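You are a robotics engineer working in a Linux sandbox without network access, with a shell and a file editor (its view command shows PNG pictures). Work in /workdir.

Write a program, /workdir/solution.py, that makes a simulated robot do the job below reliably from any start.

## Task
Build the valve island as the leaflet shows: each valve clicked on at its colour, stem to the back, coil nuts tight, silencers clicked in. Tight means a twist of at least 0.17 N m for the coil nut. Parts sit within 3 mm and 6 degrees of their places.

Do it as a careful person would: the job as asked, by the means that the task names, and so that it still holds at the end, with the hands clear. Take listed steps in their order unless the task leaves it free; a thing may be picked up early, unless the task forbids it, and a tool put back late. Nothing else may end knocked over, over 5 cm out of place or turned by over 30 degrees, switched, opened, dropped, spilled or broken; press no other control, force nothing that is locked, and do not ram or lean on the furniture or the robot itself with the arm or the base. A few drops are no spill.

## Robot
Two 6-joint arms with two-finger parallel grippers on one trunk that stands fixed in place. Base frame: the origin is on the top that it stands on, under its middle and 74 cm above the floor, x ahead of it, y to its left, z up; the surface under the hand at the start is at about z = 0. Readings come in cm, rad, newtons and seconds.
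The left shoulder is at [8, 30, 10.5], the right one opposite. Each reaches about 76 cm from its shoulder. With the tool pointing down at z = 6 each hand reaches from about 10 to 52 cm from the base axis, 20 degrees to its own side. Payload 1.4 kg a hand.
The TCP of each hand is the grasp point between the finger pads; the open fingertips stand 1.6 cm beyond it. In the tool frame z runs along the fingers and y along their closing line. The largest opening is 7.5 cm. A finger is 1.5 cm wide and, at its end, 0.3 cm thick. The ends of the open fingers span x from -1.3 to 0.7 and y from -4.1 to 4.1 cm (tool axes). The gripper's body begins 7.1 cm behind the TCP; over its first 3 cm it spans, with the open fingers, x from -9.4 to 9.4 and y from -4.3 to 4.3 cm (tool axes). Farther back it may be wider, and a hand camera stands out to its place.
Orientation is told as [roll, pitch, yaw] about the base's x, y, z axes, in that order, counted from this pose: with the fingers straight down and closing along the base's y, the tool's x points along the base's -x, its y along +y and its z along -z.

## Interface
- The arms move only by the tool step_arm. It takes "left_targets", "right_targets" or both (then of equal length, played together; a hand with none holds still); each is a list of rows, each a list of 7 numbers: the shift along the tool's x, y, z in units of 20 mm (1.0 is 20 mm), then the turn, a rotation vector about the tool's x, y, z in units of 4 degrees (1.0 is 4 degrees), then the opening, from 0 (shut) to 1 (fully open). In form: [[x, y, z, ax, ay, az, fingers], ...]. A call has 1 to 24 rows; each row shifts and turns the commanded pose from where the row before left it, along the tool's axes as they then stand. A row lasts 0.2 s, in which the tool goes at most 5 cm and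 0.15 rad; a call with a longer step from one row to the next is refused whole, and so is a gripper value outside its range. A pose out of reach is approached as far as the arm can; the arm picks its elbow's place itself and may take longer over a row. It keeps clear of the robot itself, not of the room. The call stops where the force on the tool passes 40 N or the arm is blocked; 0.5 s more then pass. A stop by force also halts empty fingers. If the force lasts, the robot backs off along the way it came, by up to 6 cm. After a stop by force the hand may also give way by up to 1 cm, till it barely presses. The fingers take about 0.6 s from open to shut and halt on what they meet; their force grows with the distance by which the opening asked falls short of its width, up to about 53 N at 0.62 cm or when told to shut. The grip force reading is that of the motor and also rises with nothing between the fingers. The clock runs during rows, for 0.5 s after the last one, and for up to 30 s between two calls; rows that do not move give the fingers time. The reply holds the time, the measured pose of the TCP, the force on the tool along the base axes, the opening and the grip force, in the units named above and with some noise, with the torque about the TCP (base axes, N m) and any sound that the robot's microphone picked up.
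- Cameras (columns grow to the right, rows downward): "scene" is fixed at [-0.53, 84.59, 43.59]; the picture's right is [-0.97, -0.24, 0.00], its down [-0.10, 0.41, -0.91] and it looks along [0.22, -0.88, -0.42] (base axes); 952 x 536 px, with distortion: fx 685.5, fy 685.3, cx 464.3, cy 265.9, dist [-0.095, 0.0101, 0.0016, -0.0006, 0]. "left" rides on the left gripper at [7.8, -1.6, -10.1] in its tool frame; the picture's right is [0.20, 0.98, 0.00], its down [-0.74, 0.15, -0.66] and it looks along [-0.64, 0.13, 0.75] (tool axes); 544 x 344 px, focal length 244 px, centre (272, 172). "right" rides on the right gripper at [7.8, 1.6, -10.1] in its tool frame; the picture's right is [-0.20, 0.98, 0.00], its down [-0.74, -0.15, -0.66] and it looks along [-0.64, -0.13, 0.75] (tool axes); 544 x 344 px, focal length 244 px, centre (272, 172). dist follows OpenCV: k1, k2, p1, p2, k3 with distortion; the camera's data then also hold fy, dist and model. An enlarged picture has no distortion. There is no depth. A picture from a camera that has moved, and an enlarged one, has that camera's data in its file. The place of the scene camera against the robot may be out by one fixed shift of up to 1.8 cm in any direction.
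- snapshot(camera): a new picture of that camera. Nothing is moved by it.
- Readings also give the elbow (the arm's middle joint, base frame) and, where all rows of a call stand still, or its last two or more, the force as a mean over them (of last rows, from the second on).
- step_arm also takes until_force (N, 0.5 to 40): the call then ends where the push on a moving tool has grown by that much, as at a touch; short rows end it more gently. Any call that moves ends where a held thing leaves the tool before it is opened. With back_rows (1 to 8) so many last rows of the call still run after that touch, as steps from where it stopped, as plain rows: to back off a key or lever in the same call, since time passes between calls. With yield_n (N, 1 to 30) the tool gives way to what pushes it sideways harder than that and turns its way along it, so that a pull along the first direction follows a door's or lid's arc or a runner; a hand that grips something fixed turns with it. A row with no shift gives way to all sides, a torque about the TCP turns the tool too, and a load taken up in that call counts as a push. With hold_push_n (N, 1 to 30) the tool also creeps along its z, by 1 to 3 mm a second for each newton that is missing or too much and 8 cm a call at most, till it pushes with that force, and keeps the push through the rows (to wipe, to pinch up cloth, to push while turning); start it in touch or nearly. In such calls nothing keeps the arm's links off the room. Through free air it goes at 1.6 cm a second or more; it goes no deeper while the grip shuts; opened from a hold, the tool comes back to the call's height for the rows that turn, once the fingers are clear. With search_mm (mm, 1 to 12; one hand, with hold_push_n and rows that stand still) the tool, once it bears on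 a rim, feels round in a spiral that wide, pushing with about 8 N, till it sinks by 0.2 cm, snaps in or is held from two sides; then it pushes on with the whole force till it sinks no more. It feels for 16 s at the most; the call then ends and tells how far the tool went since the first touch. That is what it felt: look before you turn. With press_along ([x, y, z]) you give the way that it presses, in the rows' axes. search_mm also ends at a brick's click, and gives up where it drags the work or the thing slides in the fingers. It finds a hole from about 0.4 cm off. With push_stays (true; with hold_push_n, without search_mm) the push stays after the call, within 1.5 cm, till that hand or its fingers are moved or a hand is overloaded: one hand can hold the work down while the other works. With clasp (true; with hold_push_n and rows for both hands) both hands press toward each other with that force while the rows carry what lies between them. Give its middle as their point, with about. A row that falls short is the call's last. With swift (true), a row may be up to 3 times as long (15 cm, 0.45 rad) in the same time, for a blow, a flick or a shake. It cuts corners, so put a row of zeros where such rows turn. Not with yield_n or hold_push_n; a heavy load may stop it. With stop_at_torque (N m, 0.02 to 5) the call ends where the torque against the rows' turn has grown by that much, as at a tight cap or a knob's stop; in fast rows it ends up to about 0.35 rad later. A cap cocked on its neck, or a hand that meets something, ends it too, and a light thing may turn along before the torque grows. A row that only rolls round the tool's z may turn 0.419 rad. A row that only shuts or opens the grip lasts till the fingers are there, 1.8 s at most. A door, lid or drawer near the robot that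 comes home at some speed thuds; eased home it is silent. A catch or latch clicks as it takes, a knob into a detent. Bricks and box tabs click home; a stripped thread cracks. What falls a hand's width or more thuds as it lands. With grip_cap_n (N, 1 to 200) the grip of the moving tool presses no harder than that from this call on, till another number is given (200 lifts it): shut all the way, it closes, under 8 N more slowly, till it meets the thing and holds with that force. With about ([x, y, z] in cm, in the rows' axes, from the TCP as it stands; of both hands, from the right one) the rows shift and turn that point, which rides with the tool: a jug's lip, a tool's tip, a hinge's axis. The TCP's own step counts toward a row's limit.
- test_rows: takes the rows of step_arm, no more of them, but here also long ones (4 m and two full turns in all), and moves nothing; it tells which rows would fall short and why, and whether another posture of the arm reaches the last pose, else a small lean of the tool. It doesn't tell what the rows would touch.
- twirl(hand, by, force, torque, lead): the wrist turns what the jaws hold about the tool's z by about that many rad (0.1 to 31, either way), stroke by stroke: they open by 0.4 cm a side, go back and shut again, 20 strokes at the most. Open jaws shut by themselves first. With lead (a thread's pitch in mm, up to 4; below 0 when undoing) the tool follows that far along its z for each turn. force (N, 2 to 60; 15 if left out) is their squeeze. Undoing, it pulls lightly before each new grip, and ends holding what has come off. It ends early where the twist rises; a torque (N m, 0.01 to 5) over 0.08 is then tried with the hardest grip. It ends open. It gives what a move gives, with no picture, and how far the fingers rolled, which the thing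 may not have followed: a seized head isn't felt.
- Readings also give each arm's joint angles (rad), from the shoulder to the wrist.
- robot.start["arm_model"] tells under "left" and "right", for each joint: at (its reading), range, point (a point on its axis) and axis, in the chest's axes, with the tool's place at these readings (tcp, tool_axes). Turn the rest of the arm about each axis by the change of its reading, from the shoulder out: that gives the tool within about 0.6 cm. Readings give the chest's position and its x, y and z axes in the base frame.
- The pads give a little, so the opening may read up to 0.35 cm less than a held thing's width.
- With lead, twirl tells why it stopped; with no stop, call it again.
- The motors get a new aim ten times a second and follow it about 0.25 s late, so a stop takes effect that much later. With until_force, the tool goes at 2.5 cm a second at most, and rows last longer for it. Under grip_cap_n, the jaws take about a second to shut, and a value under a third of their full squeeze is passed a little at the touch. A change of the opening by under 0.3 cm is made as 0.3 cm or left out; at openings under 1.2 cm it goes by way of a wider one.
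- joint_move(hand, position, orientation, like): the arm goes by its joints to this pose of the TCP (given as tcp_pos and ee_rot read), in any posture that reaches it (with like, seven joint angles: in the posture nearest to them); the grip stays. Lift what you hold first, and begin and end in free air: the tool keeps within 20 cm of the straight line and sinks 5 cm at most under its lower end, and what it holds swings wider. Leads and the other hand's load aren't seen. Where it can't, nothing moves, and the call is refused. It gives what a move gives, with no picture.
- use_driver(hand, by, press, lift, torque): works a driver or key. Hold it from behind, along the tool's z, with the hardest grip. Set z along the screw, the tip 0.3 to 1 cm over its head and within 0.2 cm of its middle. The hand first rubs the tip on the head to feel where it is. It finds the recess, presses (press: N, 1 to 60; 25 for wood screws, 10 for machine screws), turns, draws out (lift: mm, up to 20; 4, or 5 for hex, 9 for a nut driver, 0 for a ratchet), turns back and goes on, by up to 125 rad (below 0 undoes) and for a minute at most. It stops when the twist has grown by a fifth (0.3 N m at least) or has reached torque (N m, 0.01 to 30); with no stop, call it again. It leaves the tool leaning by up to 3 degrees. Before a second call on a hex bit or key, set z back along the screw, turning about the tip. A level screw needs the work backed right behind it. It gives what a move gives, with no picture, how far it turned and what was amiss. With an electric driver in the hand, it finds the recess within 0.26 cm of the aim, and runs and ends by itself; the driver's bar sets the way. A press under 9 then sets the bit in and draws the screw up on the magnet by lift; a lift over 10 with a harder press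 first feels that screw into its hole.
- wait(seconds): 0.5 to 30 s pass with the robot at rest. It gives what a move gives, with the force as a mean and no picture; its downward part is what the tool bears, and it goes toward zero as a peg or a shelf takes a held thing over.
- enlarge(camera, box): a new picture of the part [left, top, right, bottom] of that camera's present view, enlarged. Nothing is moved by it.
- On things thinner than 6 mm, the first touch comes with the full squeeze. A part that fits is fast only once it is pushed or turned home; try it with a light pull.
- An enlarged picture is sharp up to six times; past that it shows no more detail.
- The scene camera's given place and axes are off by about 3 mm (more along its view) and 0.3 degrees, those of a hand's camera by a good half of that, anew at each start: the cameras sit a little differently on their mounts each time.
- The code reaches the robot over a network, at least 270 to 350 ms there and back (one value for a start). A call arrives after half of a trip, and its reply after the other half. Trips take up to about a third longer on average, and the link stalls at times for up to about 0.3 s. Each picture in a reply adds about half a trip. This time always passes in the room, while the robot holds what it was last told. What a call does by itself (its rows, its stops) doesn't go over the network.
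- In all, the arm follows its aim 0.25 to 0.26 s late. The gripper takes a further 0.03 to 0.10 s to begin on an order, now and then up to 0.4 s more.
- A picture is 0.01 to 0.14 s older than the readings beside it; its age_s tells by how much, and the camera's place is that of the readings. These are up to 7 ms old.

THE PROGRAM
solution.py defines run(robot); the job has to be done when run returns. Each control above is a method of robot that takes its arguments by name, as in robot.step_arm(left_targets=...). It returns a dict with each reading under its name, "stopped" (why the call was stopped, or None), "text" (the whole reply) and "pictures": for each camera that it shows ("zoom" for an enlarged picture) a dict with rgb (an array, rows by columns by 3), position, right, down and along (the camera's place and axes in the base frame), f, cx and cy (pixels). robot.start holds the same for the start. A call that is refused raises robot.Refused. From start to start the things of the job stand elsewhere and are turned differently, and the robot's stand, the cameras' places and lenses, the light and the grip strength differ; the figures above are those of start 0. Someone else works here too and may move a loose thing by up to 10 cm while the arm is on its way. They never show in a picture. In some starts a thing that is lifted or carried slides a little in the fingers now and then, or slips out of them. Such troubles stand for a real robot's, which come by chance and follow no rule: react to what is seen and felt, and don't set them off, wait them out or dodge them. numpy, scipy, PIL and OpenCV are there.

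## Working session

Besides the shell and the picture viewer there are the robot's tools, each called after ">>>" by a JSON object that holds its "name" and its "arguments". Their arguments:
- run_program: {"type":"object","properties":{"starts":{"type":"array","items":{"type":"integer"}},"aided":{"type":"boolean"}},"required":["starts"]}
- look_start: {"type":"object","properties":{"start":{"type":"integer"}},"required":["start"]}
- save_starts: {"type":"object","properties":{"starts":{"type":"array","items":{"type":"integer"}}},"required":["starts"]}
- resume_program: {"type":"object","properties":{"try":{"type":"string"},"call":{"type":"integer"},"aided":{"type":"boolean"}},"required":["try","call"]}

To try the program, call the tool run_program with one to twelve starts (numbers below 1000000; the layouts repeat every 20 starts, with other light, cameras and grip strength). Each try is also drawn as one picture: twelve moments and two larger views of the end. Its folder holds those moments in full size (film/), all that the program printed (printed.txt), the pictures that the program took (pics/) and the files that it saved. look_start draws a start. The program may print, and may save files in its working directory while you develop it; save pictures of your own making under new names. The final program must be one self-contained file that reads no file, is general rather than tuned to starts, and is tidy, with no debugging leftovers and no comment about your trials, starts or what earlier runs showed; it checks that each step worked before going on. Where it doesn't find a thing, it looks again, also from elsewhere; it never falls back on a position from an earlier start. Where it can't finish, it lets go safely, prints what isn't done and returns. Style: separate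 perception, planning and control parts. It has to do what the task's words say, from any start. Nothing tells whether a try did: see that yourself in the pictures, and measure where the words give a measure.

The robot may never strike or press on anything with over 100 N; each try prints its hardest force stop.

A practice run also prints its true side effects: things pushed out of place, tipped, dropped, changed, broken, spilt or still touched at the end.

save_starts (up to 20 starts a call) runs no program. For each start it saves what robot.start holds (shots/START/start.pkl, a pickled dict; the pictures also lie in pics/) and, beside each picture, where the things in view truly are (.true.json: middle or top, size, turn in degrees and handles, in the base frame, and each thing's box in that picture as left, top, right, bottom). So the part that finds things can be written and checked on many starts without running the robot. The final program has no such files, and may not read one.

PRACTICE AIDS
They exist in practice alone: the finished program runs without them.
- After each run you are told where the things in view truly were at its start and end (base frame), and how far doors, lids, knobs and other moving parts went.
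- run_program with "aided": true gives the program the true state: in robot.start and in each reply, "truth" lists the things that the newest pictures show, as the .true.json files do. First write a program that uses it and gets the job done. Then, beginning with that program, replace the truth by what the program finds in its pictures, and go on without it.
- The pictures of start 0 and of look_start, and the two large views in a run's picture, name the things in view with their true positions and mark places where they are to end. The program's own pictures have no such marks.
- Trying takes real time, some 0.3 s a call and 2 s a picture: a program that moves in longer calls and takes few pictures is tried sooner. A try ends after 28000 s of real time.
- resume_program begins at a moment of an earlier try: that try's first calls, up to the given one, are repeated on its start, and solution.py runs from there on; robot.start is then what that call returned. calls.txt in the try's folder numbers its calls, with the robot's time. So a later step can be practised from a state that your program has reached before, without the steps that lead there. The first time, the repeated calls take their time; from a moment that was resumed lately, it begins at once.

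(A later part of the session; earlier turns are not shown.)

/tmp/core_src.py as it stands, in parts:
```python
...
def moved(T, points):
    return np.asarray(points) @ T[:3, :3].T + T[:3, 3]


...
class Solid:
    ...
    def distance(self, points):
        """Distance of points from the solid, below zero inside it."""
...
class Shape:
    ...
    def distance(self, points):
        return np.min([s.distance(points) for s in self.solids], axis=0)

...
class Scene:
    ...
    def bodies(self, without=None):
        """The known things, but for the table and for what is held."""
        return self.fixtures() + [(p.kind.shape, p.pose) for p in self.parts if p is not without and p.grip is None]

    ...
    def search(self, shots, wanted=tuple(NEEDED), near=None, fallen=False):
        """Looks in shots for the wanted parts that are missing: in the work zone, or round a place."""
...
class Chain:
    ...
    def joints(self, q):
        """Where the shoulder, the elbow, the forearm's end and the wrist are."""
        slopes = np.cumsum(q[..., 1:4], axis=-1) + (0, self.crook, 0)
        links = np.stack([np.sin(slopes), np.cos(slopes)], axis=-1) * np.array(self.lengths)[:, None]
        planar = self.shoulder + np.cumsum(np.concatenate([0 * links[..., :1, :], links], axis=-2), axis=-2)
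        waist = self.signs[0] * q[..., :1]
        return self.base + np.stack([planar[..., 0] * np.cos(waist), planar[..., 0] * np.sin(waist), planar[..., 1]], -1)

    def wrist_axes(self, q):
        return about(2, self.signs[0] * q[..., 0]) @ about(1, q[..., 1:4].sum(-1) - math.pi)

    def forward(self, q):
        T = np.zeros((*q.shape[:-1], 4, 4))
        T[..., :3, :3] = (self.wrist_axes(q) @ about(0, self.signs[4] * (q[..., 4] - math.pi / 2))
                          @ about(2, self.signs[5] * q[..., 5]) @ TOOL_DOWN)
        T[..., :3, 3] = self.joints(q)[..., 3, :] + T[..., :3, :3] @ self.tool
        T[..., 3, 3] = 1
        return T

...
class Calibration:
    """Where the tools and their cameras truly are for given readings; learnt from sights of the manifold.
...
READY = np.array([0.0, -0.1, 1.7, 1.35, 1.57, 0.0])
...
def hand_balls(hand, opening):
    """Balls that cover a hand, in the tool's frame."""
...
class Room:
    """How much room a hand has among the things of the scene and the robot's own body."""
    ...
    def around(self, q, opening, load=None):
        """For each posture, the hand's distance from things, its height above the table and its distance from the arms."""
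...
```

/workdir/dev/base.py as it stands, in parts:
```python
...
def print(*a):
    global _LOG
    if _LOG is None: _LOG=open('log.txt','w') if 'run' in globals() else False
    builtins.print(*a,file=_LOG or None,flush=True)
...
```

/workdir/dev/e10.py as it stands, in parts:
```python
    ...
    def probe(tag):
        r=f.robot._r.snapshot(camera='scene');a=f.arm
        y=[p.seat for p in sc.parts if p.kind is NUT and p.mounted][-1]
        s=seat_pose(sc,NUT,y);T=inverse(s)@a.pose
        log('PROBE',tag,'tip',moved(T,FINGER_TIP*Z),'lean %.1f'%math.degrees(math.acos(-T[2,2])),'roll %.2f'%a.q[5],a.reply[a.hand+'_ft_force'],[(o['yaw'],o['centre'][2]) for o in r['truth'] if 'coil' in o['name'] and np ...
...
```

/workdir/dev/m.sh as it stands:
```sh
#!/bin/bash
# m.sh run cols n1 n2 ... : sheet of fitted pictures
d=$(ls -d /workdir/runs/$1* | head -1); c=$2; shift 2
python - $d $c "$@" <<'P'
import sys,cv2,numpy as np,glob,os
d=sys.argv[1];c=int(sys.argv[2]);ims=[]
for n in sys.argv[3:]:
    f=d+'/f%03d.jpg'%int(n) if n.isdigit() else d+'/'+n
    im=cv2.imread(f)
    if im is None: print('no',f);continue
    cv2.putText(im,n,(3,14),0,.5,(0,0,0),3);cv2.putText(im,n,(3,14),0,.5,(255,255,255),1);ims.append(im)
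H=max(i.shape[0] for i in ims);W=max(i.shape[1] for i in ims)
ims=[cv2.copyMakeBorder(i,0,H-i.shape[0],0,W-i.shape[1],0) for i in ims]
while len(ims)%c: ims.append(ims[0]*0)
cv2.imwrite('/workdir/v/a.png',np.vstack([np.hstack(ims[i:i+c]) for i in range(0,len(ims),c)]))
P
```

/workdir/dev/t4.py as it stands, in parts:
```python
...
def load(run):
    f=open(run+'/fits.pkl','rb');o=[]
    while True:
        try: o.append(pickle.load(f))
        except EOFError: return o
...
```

```bash
cd /workdir/dev; cat > q3.py <<'E'
from lib import *
d=pickle.load(open('../runs/040_start0/probe.pkl','rb'));cal=Calibration(d['start']);sc=Scene(cal);sc.bodies=lambda without=None:[]
room=Room(sc,'left',{'left':READY,'right':d['right']});ch=cal.chains['left']
def parts(q,op):
    cov=hand_balls('left',op);T=ch.forward(q);P=moved(T,cov[:,:3]);out={}
    for n,(s,into) in zip(('trunk','baseL','baseR'),room.bodies[-3:]):
        dd=s.distance(moved(into,P))-cov[:,3];i=dd.argmin();out[n]=(dd[i],cov[i],P[i])
    J=ch.joints(q);ua=np.linspace(J[0],J[1],7);dd=(np.linalg.norm(P[:,None]-ua,axis=2)-4.6).min(1)-cov[:,3];i=dd.argmin();out['upper']=(dd[i],cov[i],P[i])
    dd=(np.linalg.norm(P[:,None]-room.robot[:,:3],axis=2)-room.robot[:,3]).min(1)-cov[:,3];i=dd.argmin();out['other']=(dd[i],cov[i],P[i])
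    k=min(out,key=lambda k:out[k][0]);return k,out[k]
if __name__=='__main__':
  hit=collections.defaultdict(list);free=collections.defaultdict(list);why=collections.Counter()
  for q,op,t in d['out']:
    m=re.search(r"row (\d+): ([^;]*)",t)
    why[m[2] if m else 'ok']+=1
    if m and 'meet' in m[2]:
        r=int(m[1])-1;k,v=parts(q[r],op);a=room.around(q[r][None],op)[:,0];hit[k].append((v[0],r,v[1],v[2],op,a))
        n=r
    else: n=len(q)
    if n>8 and not(m and 'meet' not in m[2]):
        k,v=min((parts(x,op) for x in q[max(8,n-6):n]),key=lambda x:x[1][0]);free[k].append(v[0])
  print(why,ch.base)
  for k in hit:
    print(k,len(hit[k]),'hit',np.percentile([h[0] for h in hit[k]],[0,10,50,90,100]),'free',len(free[k]),np.percentile(free[k],[0,10,50]))
    for h in sorted(hit[k],key=lambda h:-h[0])[:9]: print('    %.1f row %d'%h[:2],h[2].round(1),h[3].round(1),h[4],h[5].round(1))
E
python q3.py
```

```text
Counter({'ok': 477, "the arm would meet the robot's body": 223}) [ 6.01 30.01  0.  ]
upper 57 hit [-1.085 -0.861 -0.471  0.232  1.171] free 135 [-0.894 -0.497  0.194]
    1.2 row 14 [-9.4 -4.3 -6.4  0.5] [ 8.6 22.9 13.5] 3.5 [3.  7.1 1.2]
    1.1 row 12 [-9.4  4.3 -6.4  0.5] [10.8 23.7 11.4] 0.4 [ 2.9 10.4  1.1]
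    0.8 row 12 [-9.4  4.3 -6.4  0.5] [ 9.  37.  12.3] 3.5 [2.8 8.5 0.8]
    0.5 row 15 [ 0.8  4.3 -6.4  0.5] [10.2 24.8 13.6] 3.5 [2.3 6.1 0.5]
    0.5 row 21 [ 0.8  4.3 -9.4  0.5] [ 3.5 23.4 12.6] 0.4 [0.6 2.9 0.5]
    0.4 row 14 [-9.4  4.3 -6.4  0.5] [12.2 32.7 13.2] 3.5 [3.  9.5 0.4]
    0.1 row 18 [ 0.8  4.3 -6.4  0.5] [ 1.1 34.8 12.3] 3.5 [1.2 4.5 0.1]
    0.1 row 22 [  8.5  -1.8 -10.9   2.1] [ 9.  36.5 12.8] 3.5 [2.4 2.  0.1]
    -0.0 row 20 [  8.5  -1.8 -10.9   2.1] [-1.  32.8 12. ] 0.4 [ 0.5  3.2 -0. ]
trunk 80 hit [-1.831 -0.609  0.494  2.125  4.208] free 279 [-1.615 -0.335  1.137]
    4.2 row 7 [-5.8 -4.3 -9.4  0.5] [-7.4 -7.7 15.6] 3.5 [ 3.  10.1  8.4]
    3.2 row 8 [0.6 0.4 1.6 0. ] [ 2.3 -4.5 12.3] 0.4 [ 3.  11.6 14.5]
    2.6 row 19 [-1.  -4.3 -6.4  0.5] [ 0.9  5.7 12.1] 0.4 [0.8 4.4 9.1]
    2.5 row 15 [ 0.6 -0.4  1.6  0. ] [ 6.1 -2.5  9.1] 0.4 [ 2.5  7.3 11.2]
    2.5 row 20 [ -4.4   0.  -17.    3.6] [ 5.5  6.6 12.1] 0.4 [-0.2  0.5 11.9]
    2.4 row 11 [ 0.6 -0.4  1.6  0. ] [ 2.6 -4.7  9.4] 0.4 [ 2.4  9.1 13.7]
    2.4 row 12 [ 0.6 -0.4  1.6  0. ] [ 4.5 -4.6  9. ] 0.4 [ 2.4  8.4 12.1]
    2.2 row 20 [-9.4 -4.3 -6.4  0.5] [ 0.4 -4.4 17.1] 0.4 [ 2.2  4.6 13. ]
    2.1 row 18 [ 0.8 -4.3 -6.4  0.5] [ 0.5  5.3 12.4] 0.4 [ 2.1  4.4 10. ]
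baseL 68 hit [-1.985 -1.512 -0.504  0.777  2.37 ] free 239 [-1.931 -1.08   0.439]
    2.4 row 16 [ 0.7  1.5 -2.5  0.2] [ 8.  42.8  9.1] 0.4 [2.4 5.2 3.2]
    2.0 row 20 [-7.6 -4.3 -6.4  0.5] [ 0.8 18.2  9.4] 0.4 [2.  4.3 5.1]
    1.2 row 22 [-4.6 -4.3 -6.4  0.5] [ 8.3 18.   8.2] 3.5 [1.2 1.2 5.1]
    1.0 row 18 [ 0.7  1.7 -3.4  0.2] [10.  41.3  8.9] 0.4 [1.  4.6 2. ]
    1.0 row 19 [  8.5  -1.8 -12.4   2.1] [ 3.5 16.7  9.1] 0.4 [1.  4.6 5. ]
    0.8 row 16 [-0.5  1.2 -1.6  0.2] [ 2.6 41.4  8.5] 0.4 [0.8 5.2 1.8]
    0.8 row 18 [-7.6 -4.3 -6.4  0.5] [ 2.2 18.5  6.8] 3.5 [0.8 4.6 5.1]
    0.8 row 21 [-9.4 -4.3 -6.4  0.5] [ 2.6 18.4  6.4] 0.4 [0.8 3.4 4.9]
    0.7 row 18 [-9.4 -4.3 -9.4  0.5] [ 3.3 18.5  7.6] 0.4 [0.7 4.2 5.1]
baseR 17 hit [-1.629 -0.64   0.478  1.293  2.057] free 44 [-1.629 -0.47   0.98 ]
    2.1 row 19 [-4.   4.3 -6.4  0.5] [  7.4 -17.2   8.8] 3.5 [2.1 4.1 5.6]
    1.4 row 16 [-2.7 -2.5 -0.7  0.2] [ 10.9 -22.    9.3] 3.5 [1.4 5.3 3.3]
    1.2 row 18 [-2.8 -4.3 -6.4  0.5] [  8.1 -18.1   8.8] 0.4 [1.2 3.  6.8]
    1.0 row 19 [ 0.6 -2.   1.6  0. ] [  5.1 -18.7   6.5] 3.5 [1.  3.4 6.9]
    0.9 row 21 [-3.   2.6 -1.1  0.2] [  7.5 -18.6   8.5] 3.5 [0.9 4.1 4.6]
    0.6 row 20 [-2.7 -4.5 -0.7  0.2] [ 10.3 -22.6   8.6] 7.5 [0.6 3.6 4. ]
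    0.6 row 21 [-2.7 -3.8 -0.7  0.2] [  8.3 -18.8   8.1] 7.5 [0.6 4.1 3.4]
    0.6 row 17 [ 0.7  3.  -2.5  0.2] [  9.6 -19.1   8.9] 3.5 [0.6 4.7 6.3]
    0.5 row 18 [-0.5  4.8 -1.6  0.2] [  8.  -19.    8.4] 7.5 [0.5 5.4 4. ]Traceback (most recent call last):
  File "/workdir/dev/q3.py", line 24, in <module>
    print(k,len(hit[k]),'hit',np.percentile([h[0] for h in hit[k]],[0,10,50,90,100]),'free',len(free[k]),np.percentile(free[k],[0,10,50]))
                                                                                                         ~~~~~~~~~~~~~^^^^^^^^^^^^^^^^^^^
    return _quantile_unchecked(
        a, q, axis, out, overwrite_input, method, keepdims, weights)
    return _ureduce(a,
                    func=_quantile_ureduce_func,
    ...<5 lines>...
                    overwrite_input=overwrite_input,
                    method=method)
    r = func(a, **kwargs)
    result = _quantile(arr,
                       quantiles=q,
    ...<2 lines>...
                       out=out,
                       weights=wgt)
    slices_having_nans = np.isnan(arr[-1, ...])
                                  ~~~^^^^^^^^^
IndexError: index -1 is out of bounds for axis 0 with size 0
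```

```bash
cd /workdir/dev; cat > q4.py <<'E'
from q3 import *
from scipy.optimize import minimize
S=[]
for q,op,t in d['out']:
    m=re.search(r"row (\d+): ([^;]*)",t);n=int(m[1])-1 if m else len(q)
    rows=[(r,0) for r in range(max(8,n-3),n)]+([(n,1)] if m else [])
    for r,y in rows:
        cov=hand_balls('left',op);some=(cov[:,3]>1)|(np.arange(len(cov))%4==0);some[ConvexHull(cov[:,:3]).vertices]=True
        P=moved(ch.forward(q[r]),cov[some,:3]);R=cov[some,3];J=ch.joints(q[r]);W=np.array([J[2],J[3],J[3]+ch.wrist_axes(q[r])[:,0]*5])
        P=np.vstack([P,W]);R=np.r_[R,4.5,3.5,3.8]
        S.append((np.c_[P,R][np.resize(np.arange(len(P)),300)],J[:2],y,len(P)))
print(max(s[3] for s in S))
A=np.array([s[0] for s in S]);JJ=np.array([s[1] for s in S]);Y_=np.array([s[2] for s in S]);P=A[...,:3];R=A[...,3]
def seg(a,b):
    a=np.broadcast_to(a,(len(P),3))[:,None];b=np.broadcast_to(b,(len(P),3))[:,None];t=np.clip(((P-a)*(b-a)).sum(2)/((b-a)**2).sum(2),0,1)
    return (np.linalg.norm(P-a-t[...,None]*(b-a),axis=2)-R).min(1)
up=seg(JJ[:,0],JJ[:,1])
def D(p):
    r,k,L,h,rb,ru=p
    return np.array([seg(np.zeros(3),np.array([-k*30,0,30]))-r,np.minimum(*(seg(np.array([6,s*30-L,h]),np.array([6,s*30+L,h])) for s in(1,-1)))-rb,up-ru])
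def loss(p):
    x=D(p).min(0)/.5;return np.mean(np.where(Y_,4*np.logaddexp(0,x),np.logaddexp(0,-x)))
o=minimize(loss,[5.7,.05,7,4.5,5,4.6],method='Nelder-Mead',options=dict(maxfev=350));print(o.x,o.fun)
x=D(o.x);k=x.argmin(0);x=x.min(0)
for i in range(3): print(i,np.percentile(x[(Y_==1)&(k==i)],[0,10,50,90,97,100]),np.percentile(x[(Y_==0)&(k==i)],[0,3,10,50]))
E
time python q4.py
```

```text
158
[5.549 0.286 8.22  2.682 4.547 4.267] 0.6810418167146315
0 [-1.607 -1.074  0.231  1.375  2.223  3.703] [-1.387 -0.871 -0.355  1.154]
1 [-1.828 -1.095 -0.356  1.174  2.029  2.148] [-2.049 -0.853 -0.183  1.238]
2 [-1.038 -0.609 -0.166  0.821  1.248  1.503] [-1.045 -0.271 -0.058  1.007]
real	0m51.396s
user	0m47.495s
sys	0m4.034s
```

```bash
cd /workdir; f(){ echo "== $1"; grep -B$3 -A$4 -E "$2" runs/039_start$1/log.txt | cut -c1-230; }; f 24 "gasket has moved" 3 8; f 22 "cannot be mounted" 4 5; f 27 "cannot be mounted" 4 5; f 5 "yellow valve is not" 6 2; f 6 "yellow valve is not" 6 2; f 24 "red valve is not" 6 2;  f 27 "nut is not where" 3 3; f 22 "silencer is not" 4 3
```

```text
== 24
[205 c81 p23]   off seat gasket q 0.92 0.92 share 0.96 [-0.01 -0.    0.01  0.22 -0.11 -0.29] TRUTH [29.2, 3.6, 2.8] yaw -90.0 tilt 0 err [-0.01 -0.12  0.01]
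[205 c81 p23] STATE p1
[218 c86 p24] take gasket right shift [0.82 0.33 0.06] tilt 7 open 3.7 q 0.92 TRUTH [48.2, -3.2, 1.6] yaw -90.0 tilt 0 err [0.71 0.25 0.07] -> -5.8
[218 c86 p24] TROUBLE the gasket has moved
[222 c88 p24]    STOPPED step_arm stopped in row 15 (right hand): the force on the tool passed its limit at 40 N (the readings are from after the stop); the commanded pose is now the measured one
[225 c90 p24]    STOPPED step_arm stopped in row 9 (right hand): the force on the tool passed its limit at 40 N (the readings are from after the stop); the commanded pose is now the measured one
[233 c96 p25] take gasket right shift [-0.17 -0.24  0.13] tilt 15 open 3.7 q 0.84 TRUTH [48.2, -3.2, 1.6] yaw -90.0 tilt 0 err [0.54 0.   0.2 ] -> 0.0
[243 c102 p25]   at grasp [0.1  0.06 0.32] width 2.92 3.0 9.8
[245 c104 p26]   grip q 0.83 share 0.99 [ 0.34  0.05  0.26  1.6   0.84 -0.63]
[250 c107 p27]   grip q 0.91 share 0.99 [ 0.05 -0.03 -0.03  0.31 -0.17  0.04]
[257 c112 p28]   grip q 0.91 share 0.99 [ 0.03 -0.   -0.01  0.05 -0.04 -0.02]
[257 c112 p28]   over [ 0.01  0.1   1.65  0.05 -0.69  0.13] TRUTH [29.2, -2.1, 4.4] yaw -90.0 tilt 1 err [ 0.   -0.1   0.05]
== 22
[161 c55 p19] take gasket left shift [ 0.29 -0.06  0.03] tilt 7 open 5.0 q 0.96 TRUTH [48.2, 11.8, 1.6] yaw -90.0 tilt 0 err [-0.13 -0.07  0.04] -> 0.0
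[168 c59 p19]   at grasp [-0.12 -0.03 -0.25] width 2.96 3.0 15.0
[170 c61 p20]   grip q 0.84 share 0.98 [-0.1  -0.07 -0.43  0.32 -0.04 -0.26]
[175 c64 p21]   grip q 0.91 share 0.98 [ 0.02 -0.   -0.03  0.32  0.04  0.02]
[183 c68 p21] TROUBLE the gasket cannot be mounted from its grip
[191 c73 p22] find gasket [42.5  33.98  0.  ] 1 0
[198 c76 p23] take gasket left shift [ 0.32 -0.11  0.02] tilt 7 open 5.0 q 0.96 TRUTH [48.2, 17.8, 1.6] yaw -90.0 tilt 0 err [-0.03 -0.08  0.01] -> 0.0
[206 c80 p23]   at grasp [-0.01 -0.   -0.08] width 2.96 3.0 13.7
[208 c82 p24]   grip q 0.81 share 0.99 [-0.05  0.01 -0.31  2.87  0.04 -2.14]
[213 c85 p25]   grip q 0.88 share 0.99 [ 0.05  0.04 -0.01  0.68 -0.01 -0.04]
== 27
[207 c82 p24] take gasket left shift [ 0.25 -0.08 -0.02] tilt 14 open 5.0 q 0.94 TRUTH [48.2, 2.8, 1.6] yaw -90.0 tilt 0 err [ 0.32 -0.03 -0.02] -> 5.8
[219 c89 p24]   at grasp [-0.25  0.19  0.01] width 2.94 3.0 14.2
[221 c91 p25]   grip q 0.77 share 0.99 [ 0.2  -0.07 -0.28 -3.73  0.95  2.37]
[225 c94 p26]   grip q 0.84 share 0.99 [ 0.02 -0.01 -0.03 -1.05 -0.01  0.06]
[234 c98 p26] TROUBLE the gasket cannot be mounted from its grip
[241 c103 p27] find gasket [42.5  17.31  0.  ] 1 0
[257 c109 p28] take gasket right shift [0.45 0.08 0.09] tilt 15 open 3.7 q 0.93 TRUTH [48.2, -3.2, 1.6] yaw -90.0 tilt 0 err [0.43 0.12 0.1 ] -> 5.8
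[263 c113 p28]   at grasp [ 0.06 -0.09  0.01] width 2.97 3.0 9.1
[266 c115 p29]   grip q 0.79 share 1.00 [-0.16 -0.05 -0.29 -0.7   0.01  0.76]
[270 c118 p30]   grip q 0.86 share 1.00 [ 0.05 -0.03 -0.04 -0.65 -0.24  0.11]
== 5
[329 c153 p37]    TEXT heard: snap
[329 c153 p37]    push 19 [-0.03 -0.1  -0.33] [-0.6, -0.4, 20.4] True
[336 c157 p38]   off seat red valve q 0.87 0.88 share 0.94 [0.03 0.03 0.04 0.23 0.12 0.05] TRUTH [24.2, -1.4, 6.4] yaw -90.0 tilt 0 err [ 0.27 -0.14 -0.01]
[336 c157 p38] STATE p4
[349 c162 p39] leaning 0.53 0.55 [ 0.64 -0.31  0.11]
[349 c162 p39] locate failed 0.53 1.00 [22.86 14.69  1.6 ] TRUTH [23.9, 14.5, 1.6] yaw -2.0 tilt 90 err [ 0.31  0.13 -0.01]
[349 c162 p39] TROUBLE the yellow valve is not where it was
[354 c165 p40] find yellow valve [22.86 14.69  0.  ] 1 0
[359 c168 p41] take yellow valve left shift [-0.01  0.18 -0.06] tilt 0 open 7.5 q 0.57 TRUTH [23.9, 14.5, 1.6] yaw -2.0 tilt 90 err [ 0.18 -0.01 -0.08] -> None
[366 c172 p41]   at grasp [-0.03  0.06 -0.05] width 5.57 5.6 55.0
[369 c174 p42]   grip q 0.87 share 1.00 [ 0.03 -0.06  0.07 -0.61  0.06 -0.11]
[372 c177 p43]   grip q 0.88 share 1.00 [-0.02 -0.01  0.02 -0.12  0.23 -0.07]
[399 c188 p44] leaning 0.37 0.41 [ 4.51 -1.38  0.07]
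[399 c188 p44] locate failed 0.37 1.00 [17.   18.11  1.6 ] TRUTH [18.1, 17.7, 1.6] yaw -30.0 tilt 90 err [ 0.07 -0.27  0.  ]
[399 c188 p44] TROUBLE the yellow valve is not where it was
[403 c191 p45] find yellow valve [17.   18.11  0.  ] 1 0
[408 c194 p46] take yellow valve right shift [-0.16 -0.17  0.11] tilt 37 open 7.5 q 0.68 TRUTH [18.1, 17.7, 1.6] yaw -30.0 tilt 90 err [ 0.1  -0.18  0.14] -> None
== 6
[436 c204 p43]    TEXT heard: snap
[436 c204 p43]    push 16 [ 0.05  0.05 -0.22] [1.7, -0.9, 18.4] True
[443 c208 p44]   off seat red valve q 0.88 0.87 share 0.94 [ 0.01 -0.03  0.03 -0.47  0.1   0.03] TRUTH [29.2, 3.6, 6.4] yaw -90.0 tilt 0 err [ 0.01  0.09 -0.02]
[443 c208 p44] STATE p4
[448 c211 p45] leaning 0.00 0.01 [ -2.74 -25.6    5.01]
[448 c211 p45] locate failed 0.00 1.00 [37.76 14.17  1.57] TRUTH [45.3, 21.0, 1.6] yaw -1.0 tilt 90 err [-6.2  -7.02 -0.04]
[448 c211 p45] TROUBLE the yellow valve is not where it was
[452 c214 p46] find yellow valve [37.76 14.17  0.  ] 1 0
[457 c217 p47] take yellow valve left shift [-0.08  0.08 -0.11] tilt 0 open 7.5 q 0.83 TRUTH [45.3, 21.0, 1.6] yaw -1.0 tilt 90 err [-0.11  0.23 -0.13] -> None
== 24
[307 c141 p33]   over [ 0.1   0.14  1.45 -0.27  0.23  0.23] TRUTH [29.3, -7.9, 4.2] yaw -90.0 tilt 1 err [-0.01 -0.12  0.05]
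[318 c147 p33]   entered [-0.02  0.08  0.1   0.45  0.08  0.12] [2.0, -0.5, 2.5]
[323 c151 p34]   off seat gasket q 0.97 0.97 share 0.97 [-0.02  0.03  0.02  0.16 -0.03  0.23] TRUTH [29.2, -8.0, 2.8] yaw -90.0 tilt 0 err [-0.01 -0.14  0.02]
[323 c151 p34] STATE p3
[337 c156 p35] leaning 0.01 0.01 [ 4.59 22.12 -1.56]
[337 c156 p35] locate failed 0.01 1.00 [39.63 -3.6   1.56] TRUTH [38.7, -9.6, 1.6] yaw -153.0 tilt 90 err [-0.28  5.4  -0.05]
[337 c156 p35] TROUBLE the red valve is not where it was
[343 c159 p36] find red valve [39.63 -3.6   0.  ] 1 0
[354 c163 p37] take red valve right shift [-0.12 -0.12  0.  ] tilt 0 open 7.5 q 0.81 TRUTH [38.7, -9.6, 1.6] yaw -153.0 tilt 90 err [ 0.27 -0.24  0.05] -> None
== 27
[1327 c588 p97] STATE p10
[1344 c594 p98] leaning 0.00 0.00 [0.56 0.45 0.  ]
[1344 c594 p98] locate failed 0.00 1.00 [35.45 20.28  0.65] TRUTH [32.2, 15.6, 0.7] yaw -64.0 tilt 0 err [ 3.25  4.68 -0.05]
[1344 c594 p98] TROUBLE the coil nut is not where it was
[1348 c597 p99] find coil nut [35.45 20.28  0.  ] 1 0
[1355 c600 p100] take coil nut left shift [-0.02 -0.16  0.  ] tilt 0 open 4.4 q 0.84 TRUTH [32.2, 15.6, 0.7] yaw -64.0 tilt 0 err [-0.05 -0.01 -0.05] -> 5.8
[1361 c604 p100]   at grasp [ 0.   -0.03  0.17] width 2.25 2.4 58.0
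== 22
[1853 c805 p117]   grip q 0.85 share 0.97 [ 0.24 -0.07 -0.24  0.06  1.03 -0.19]
[1858 c808 p118]   grip q 0.85 share 0.96 [-0.    0.   -0.   -0.    0.04 -0.16]
[1877 c816 p119] leaning 0.01 0.02 [-0.79 26.36 -4.59]
[1877 c816 p119] locate failed 0.01 1.00 [17.   -8.14  0.94] TRUTH [18.0, -9.8, 0.9] yaw -91.0 tilt 91 err [-0.11  1.66  0.04]
[1877 c816 p119] TROUBLE the silencer is not where it was
[1881 c819 p120] find silencer [17.   -8.14  0.  ] 1 0
[1886 c822 p121] leaning 0.55 0.86 [ 0.51 -1.11  0.2 ]
[1886 c822 p121] take silencer left shift [-0.28 -0.2   0.65] tilt 45 open 3.8 q 0.86 TRUTH [18.0, -9.8, 0.9] yaw -91.0 tilt 91 err [-0.13 -0.3   0.73] -> 10.85
```

```bash
cd /workdir; dev/m.sh 039_start5 2 39 41 44 46; python - <<'E'
import pickle
d=pickle.load(open('/workdir/runs/040_start0/probe.pkl','rb'));print([k for k in d['start']]);print(d['start']['left_joint angles'])
E
```

```text
['stopped', 'text', 'time_s', 'left_tcp_pos', 'left_ee_rot', 'left_ft_force', 'left_torque', 'left_width', 'left_grasp_force', 'left_joint angles', 'left_elbow', 'right_tcp_pos', 'right_ee_rot', 'right_ft_force', 'right_torque', 'right_width', 'right_grasp_force', 'right_joint angles', 'right_elbow', 'chest position', 'chest axes', 'truth', 'pictures', 'arm_model']
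[0.009, 0.442, 0.0, 1.316, 1.398, 1.56, 0.014]
```

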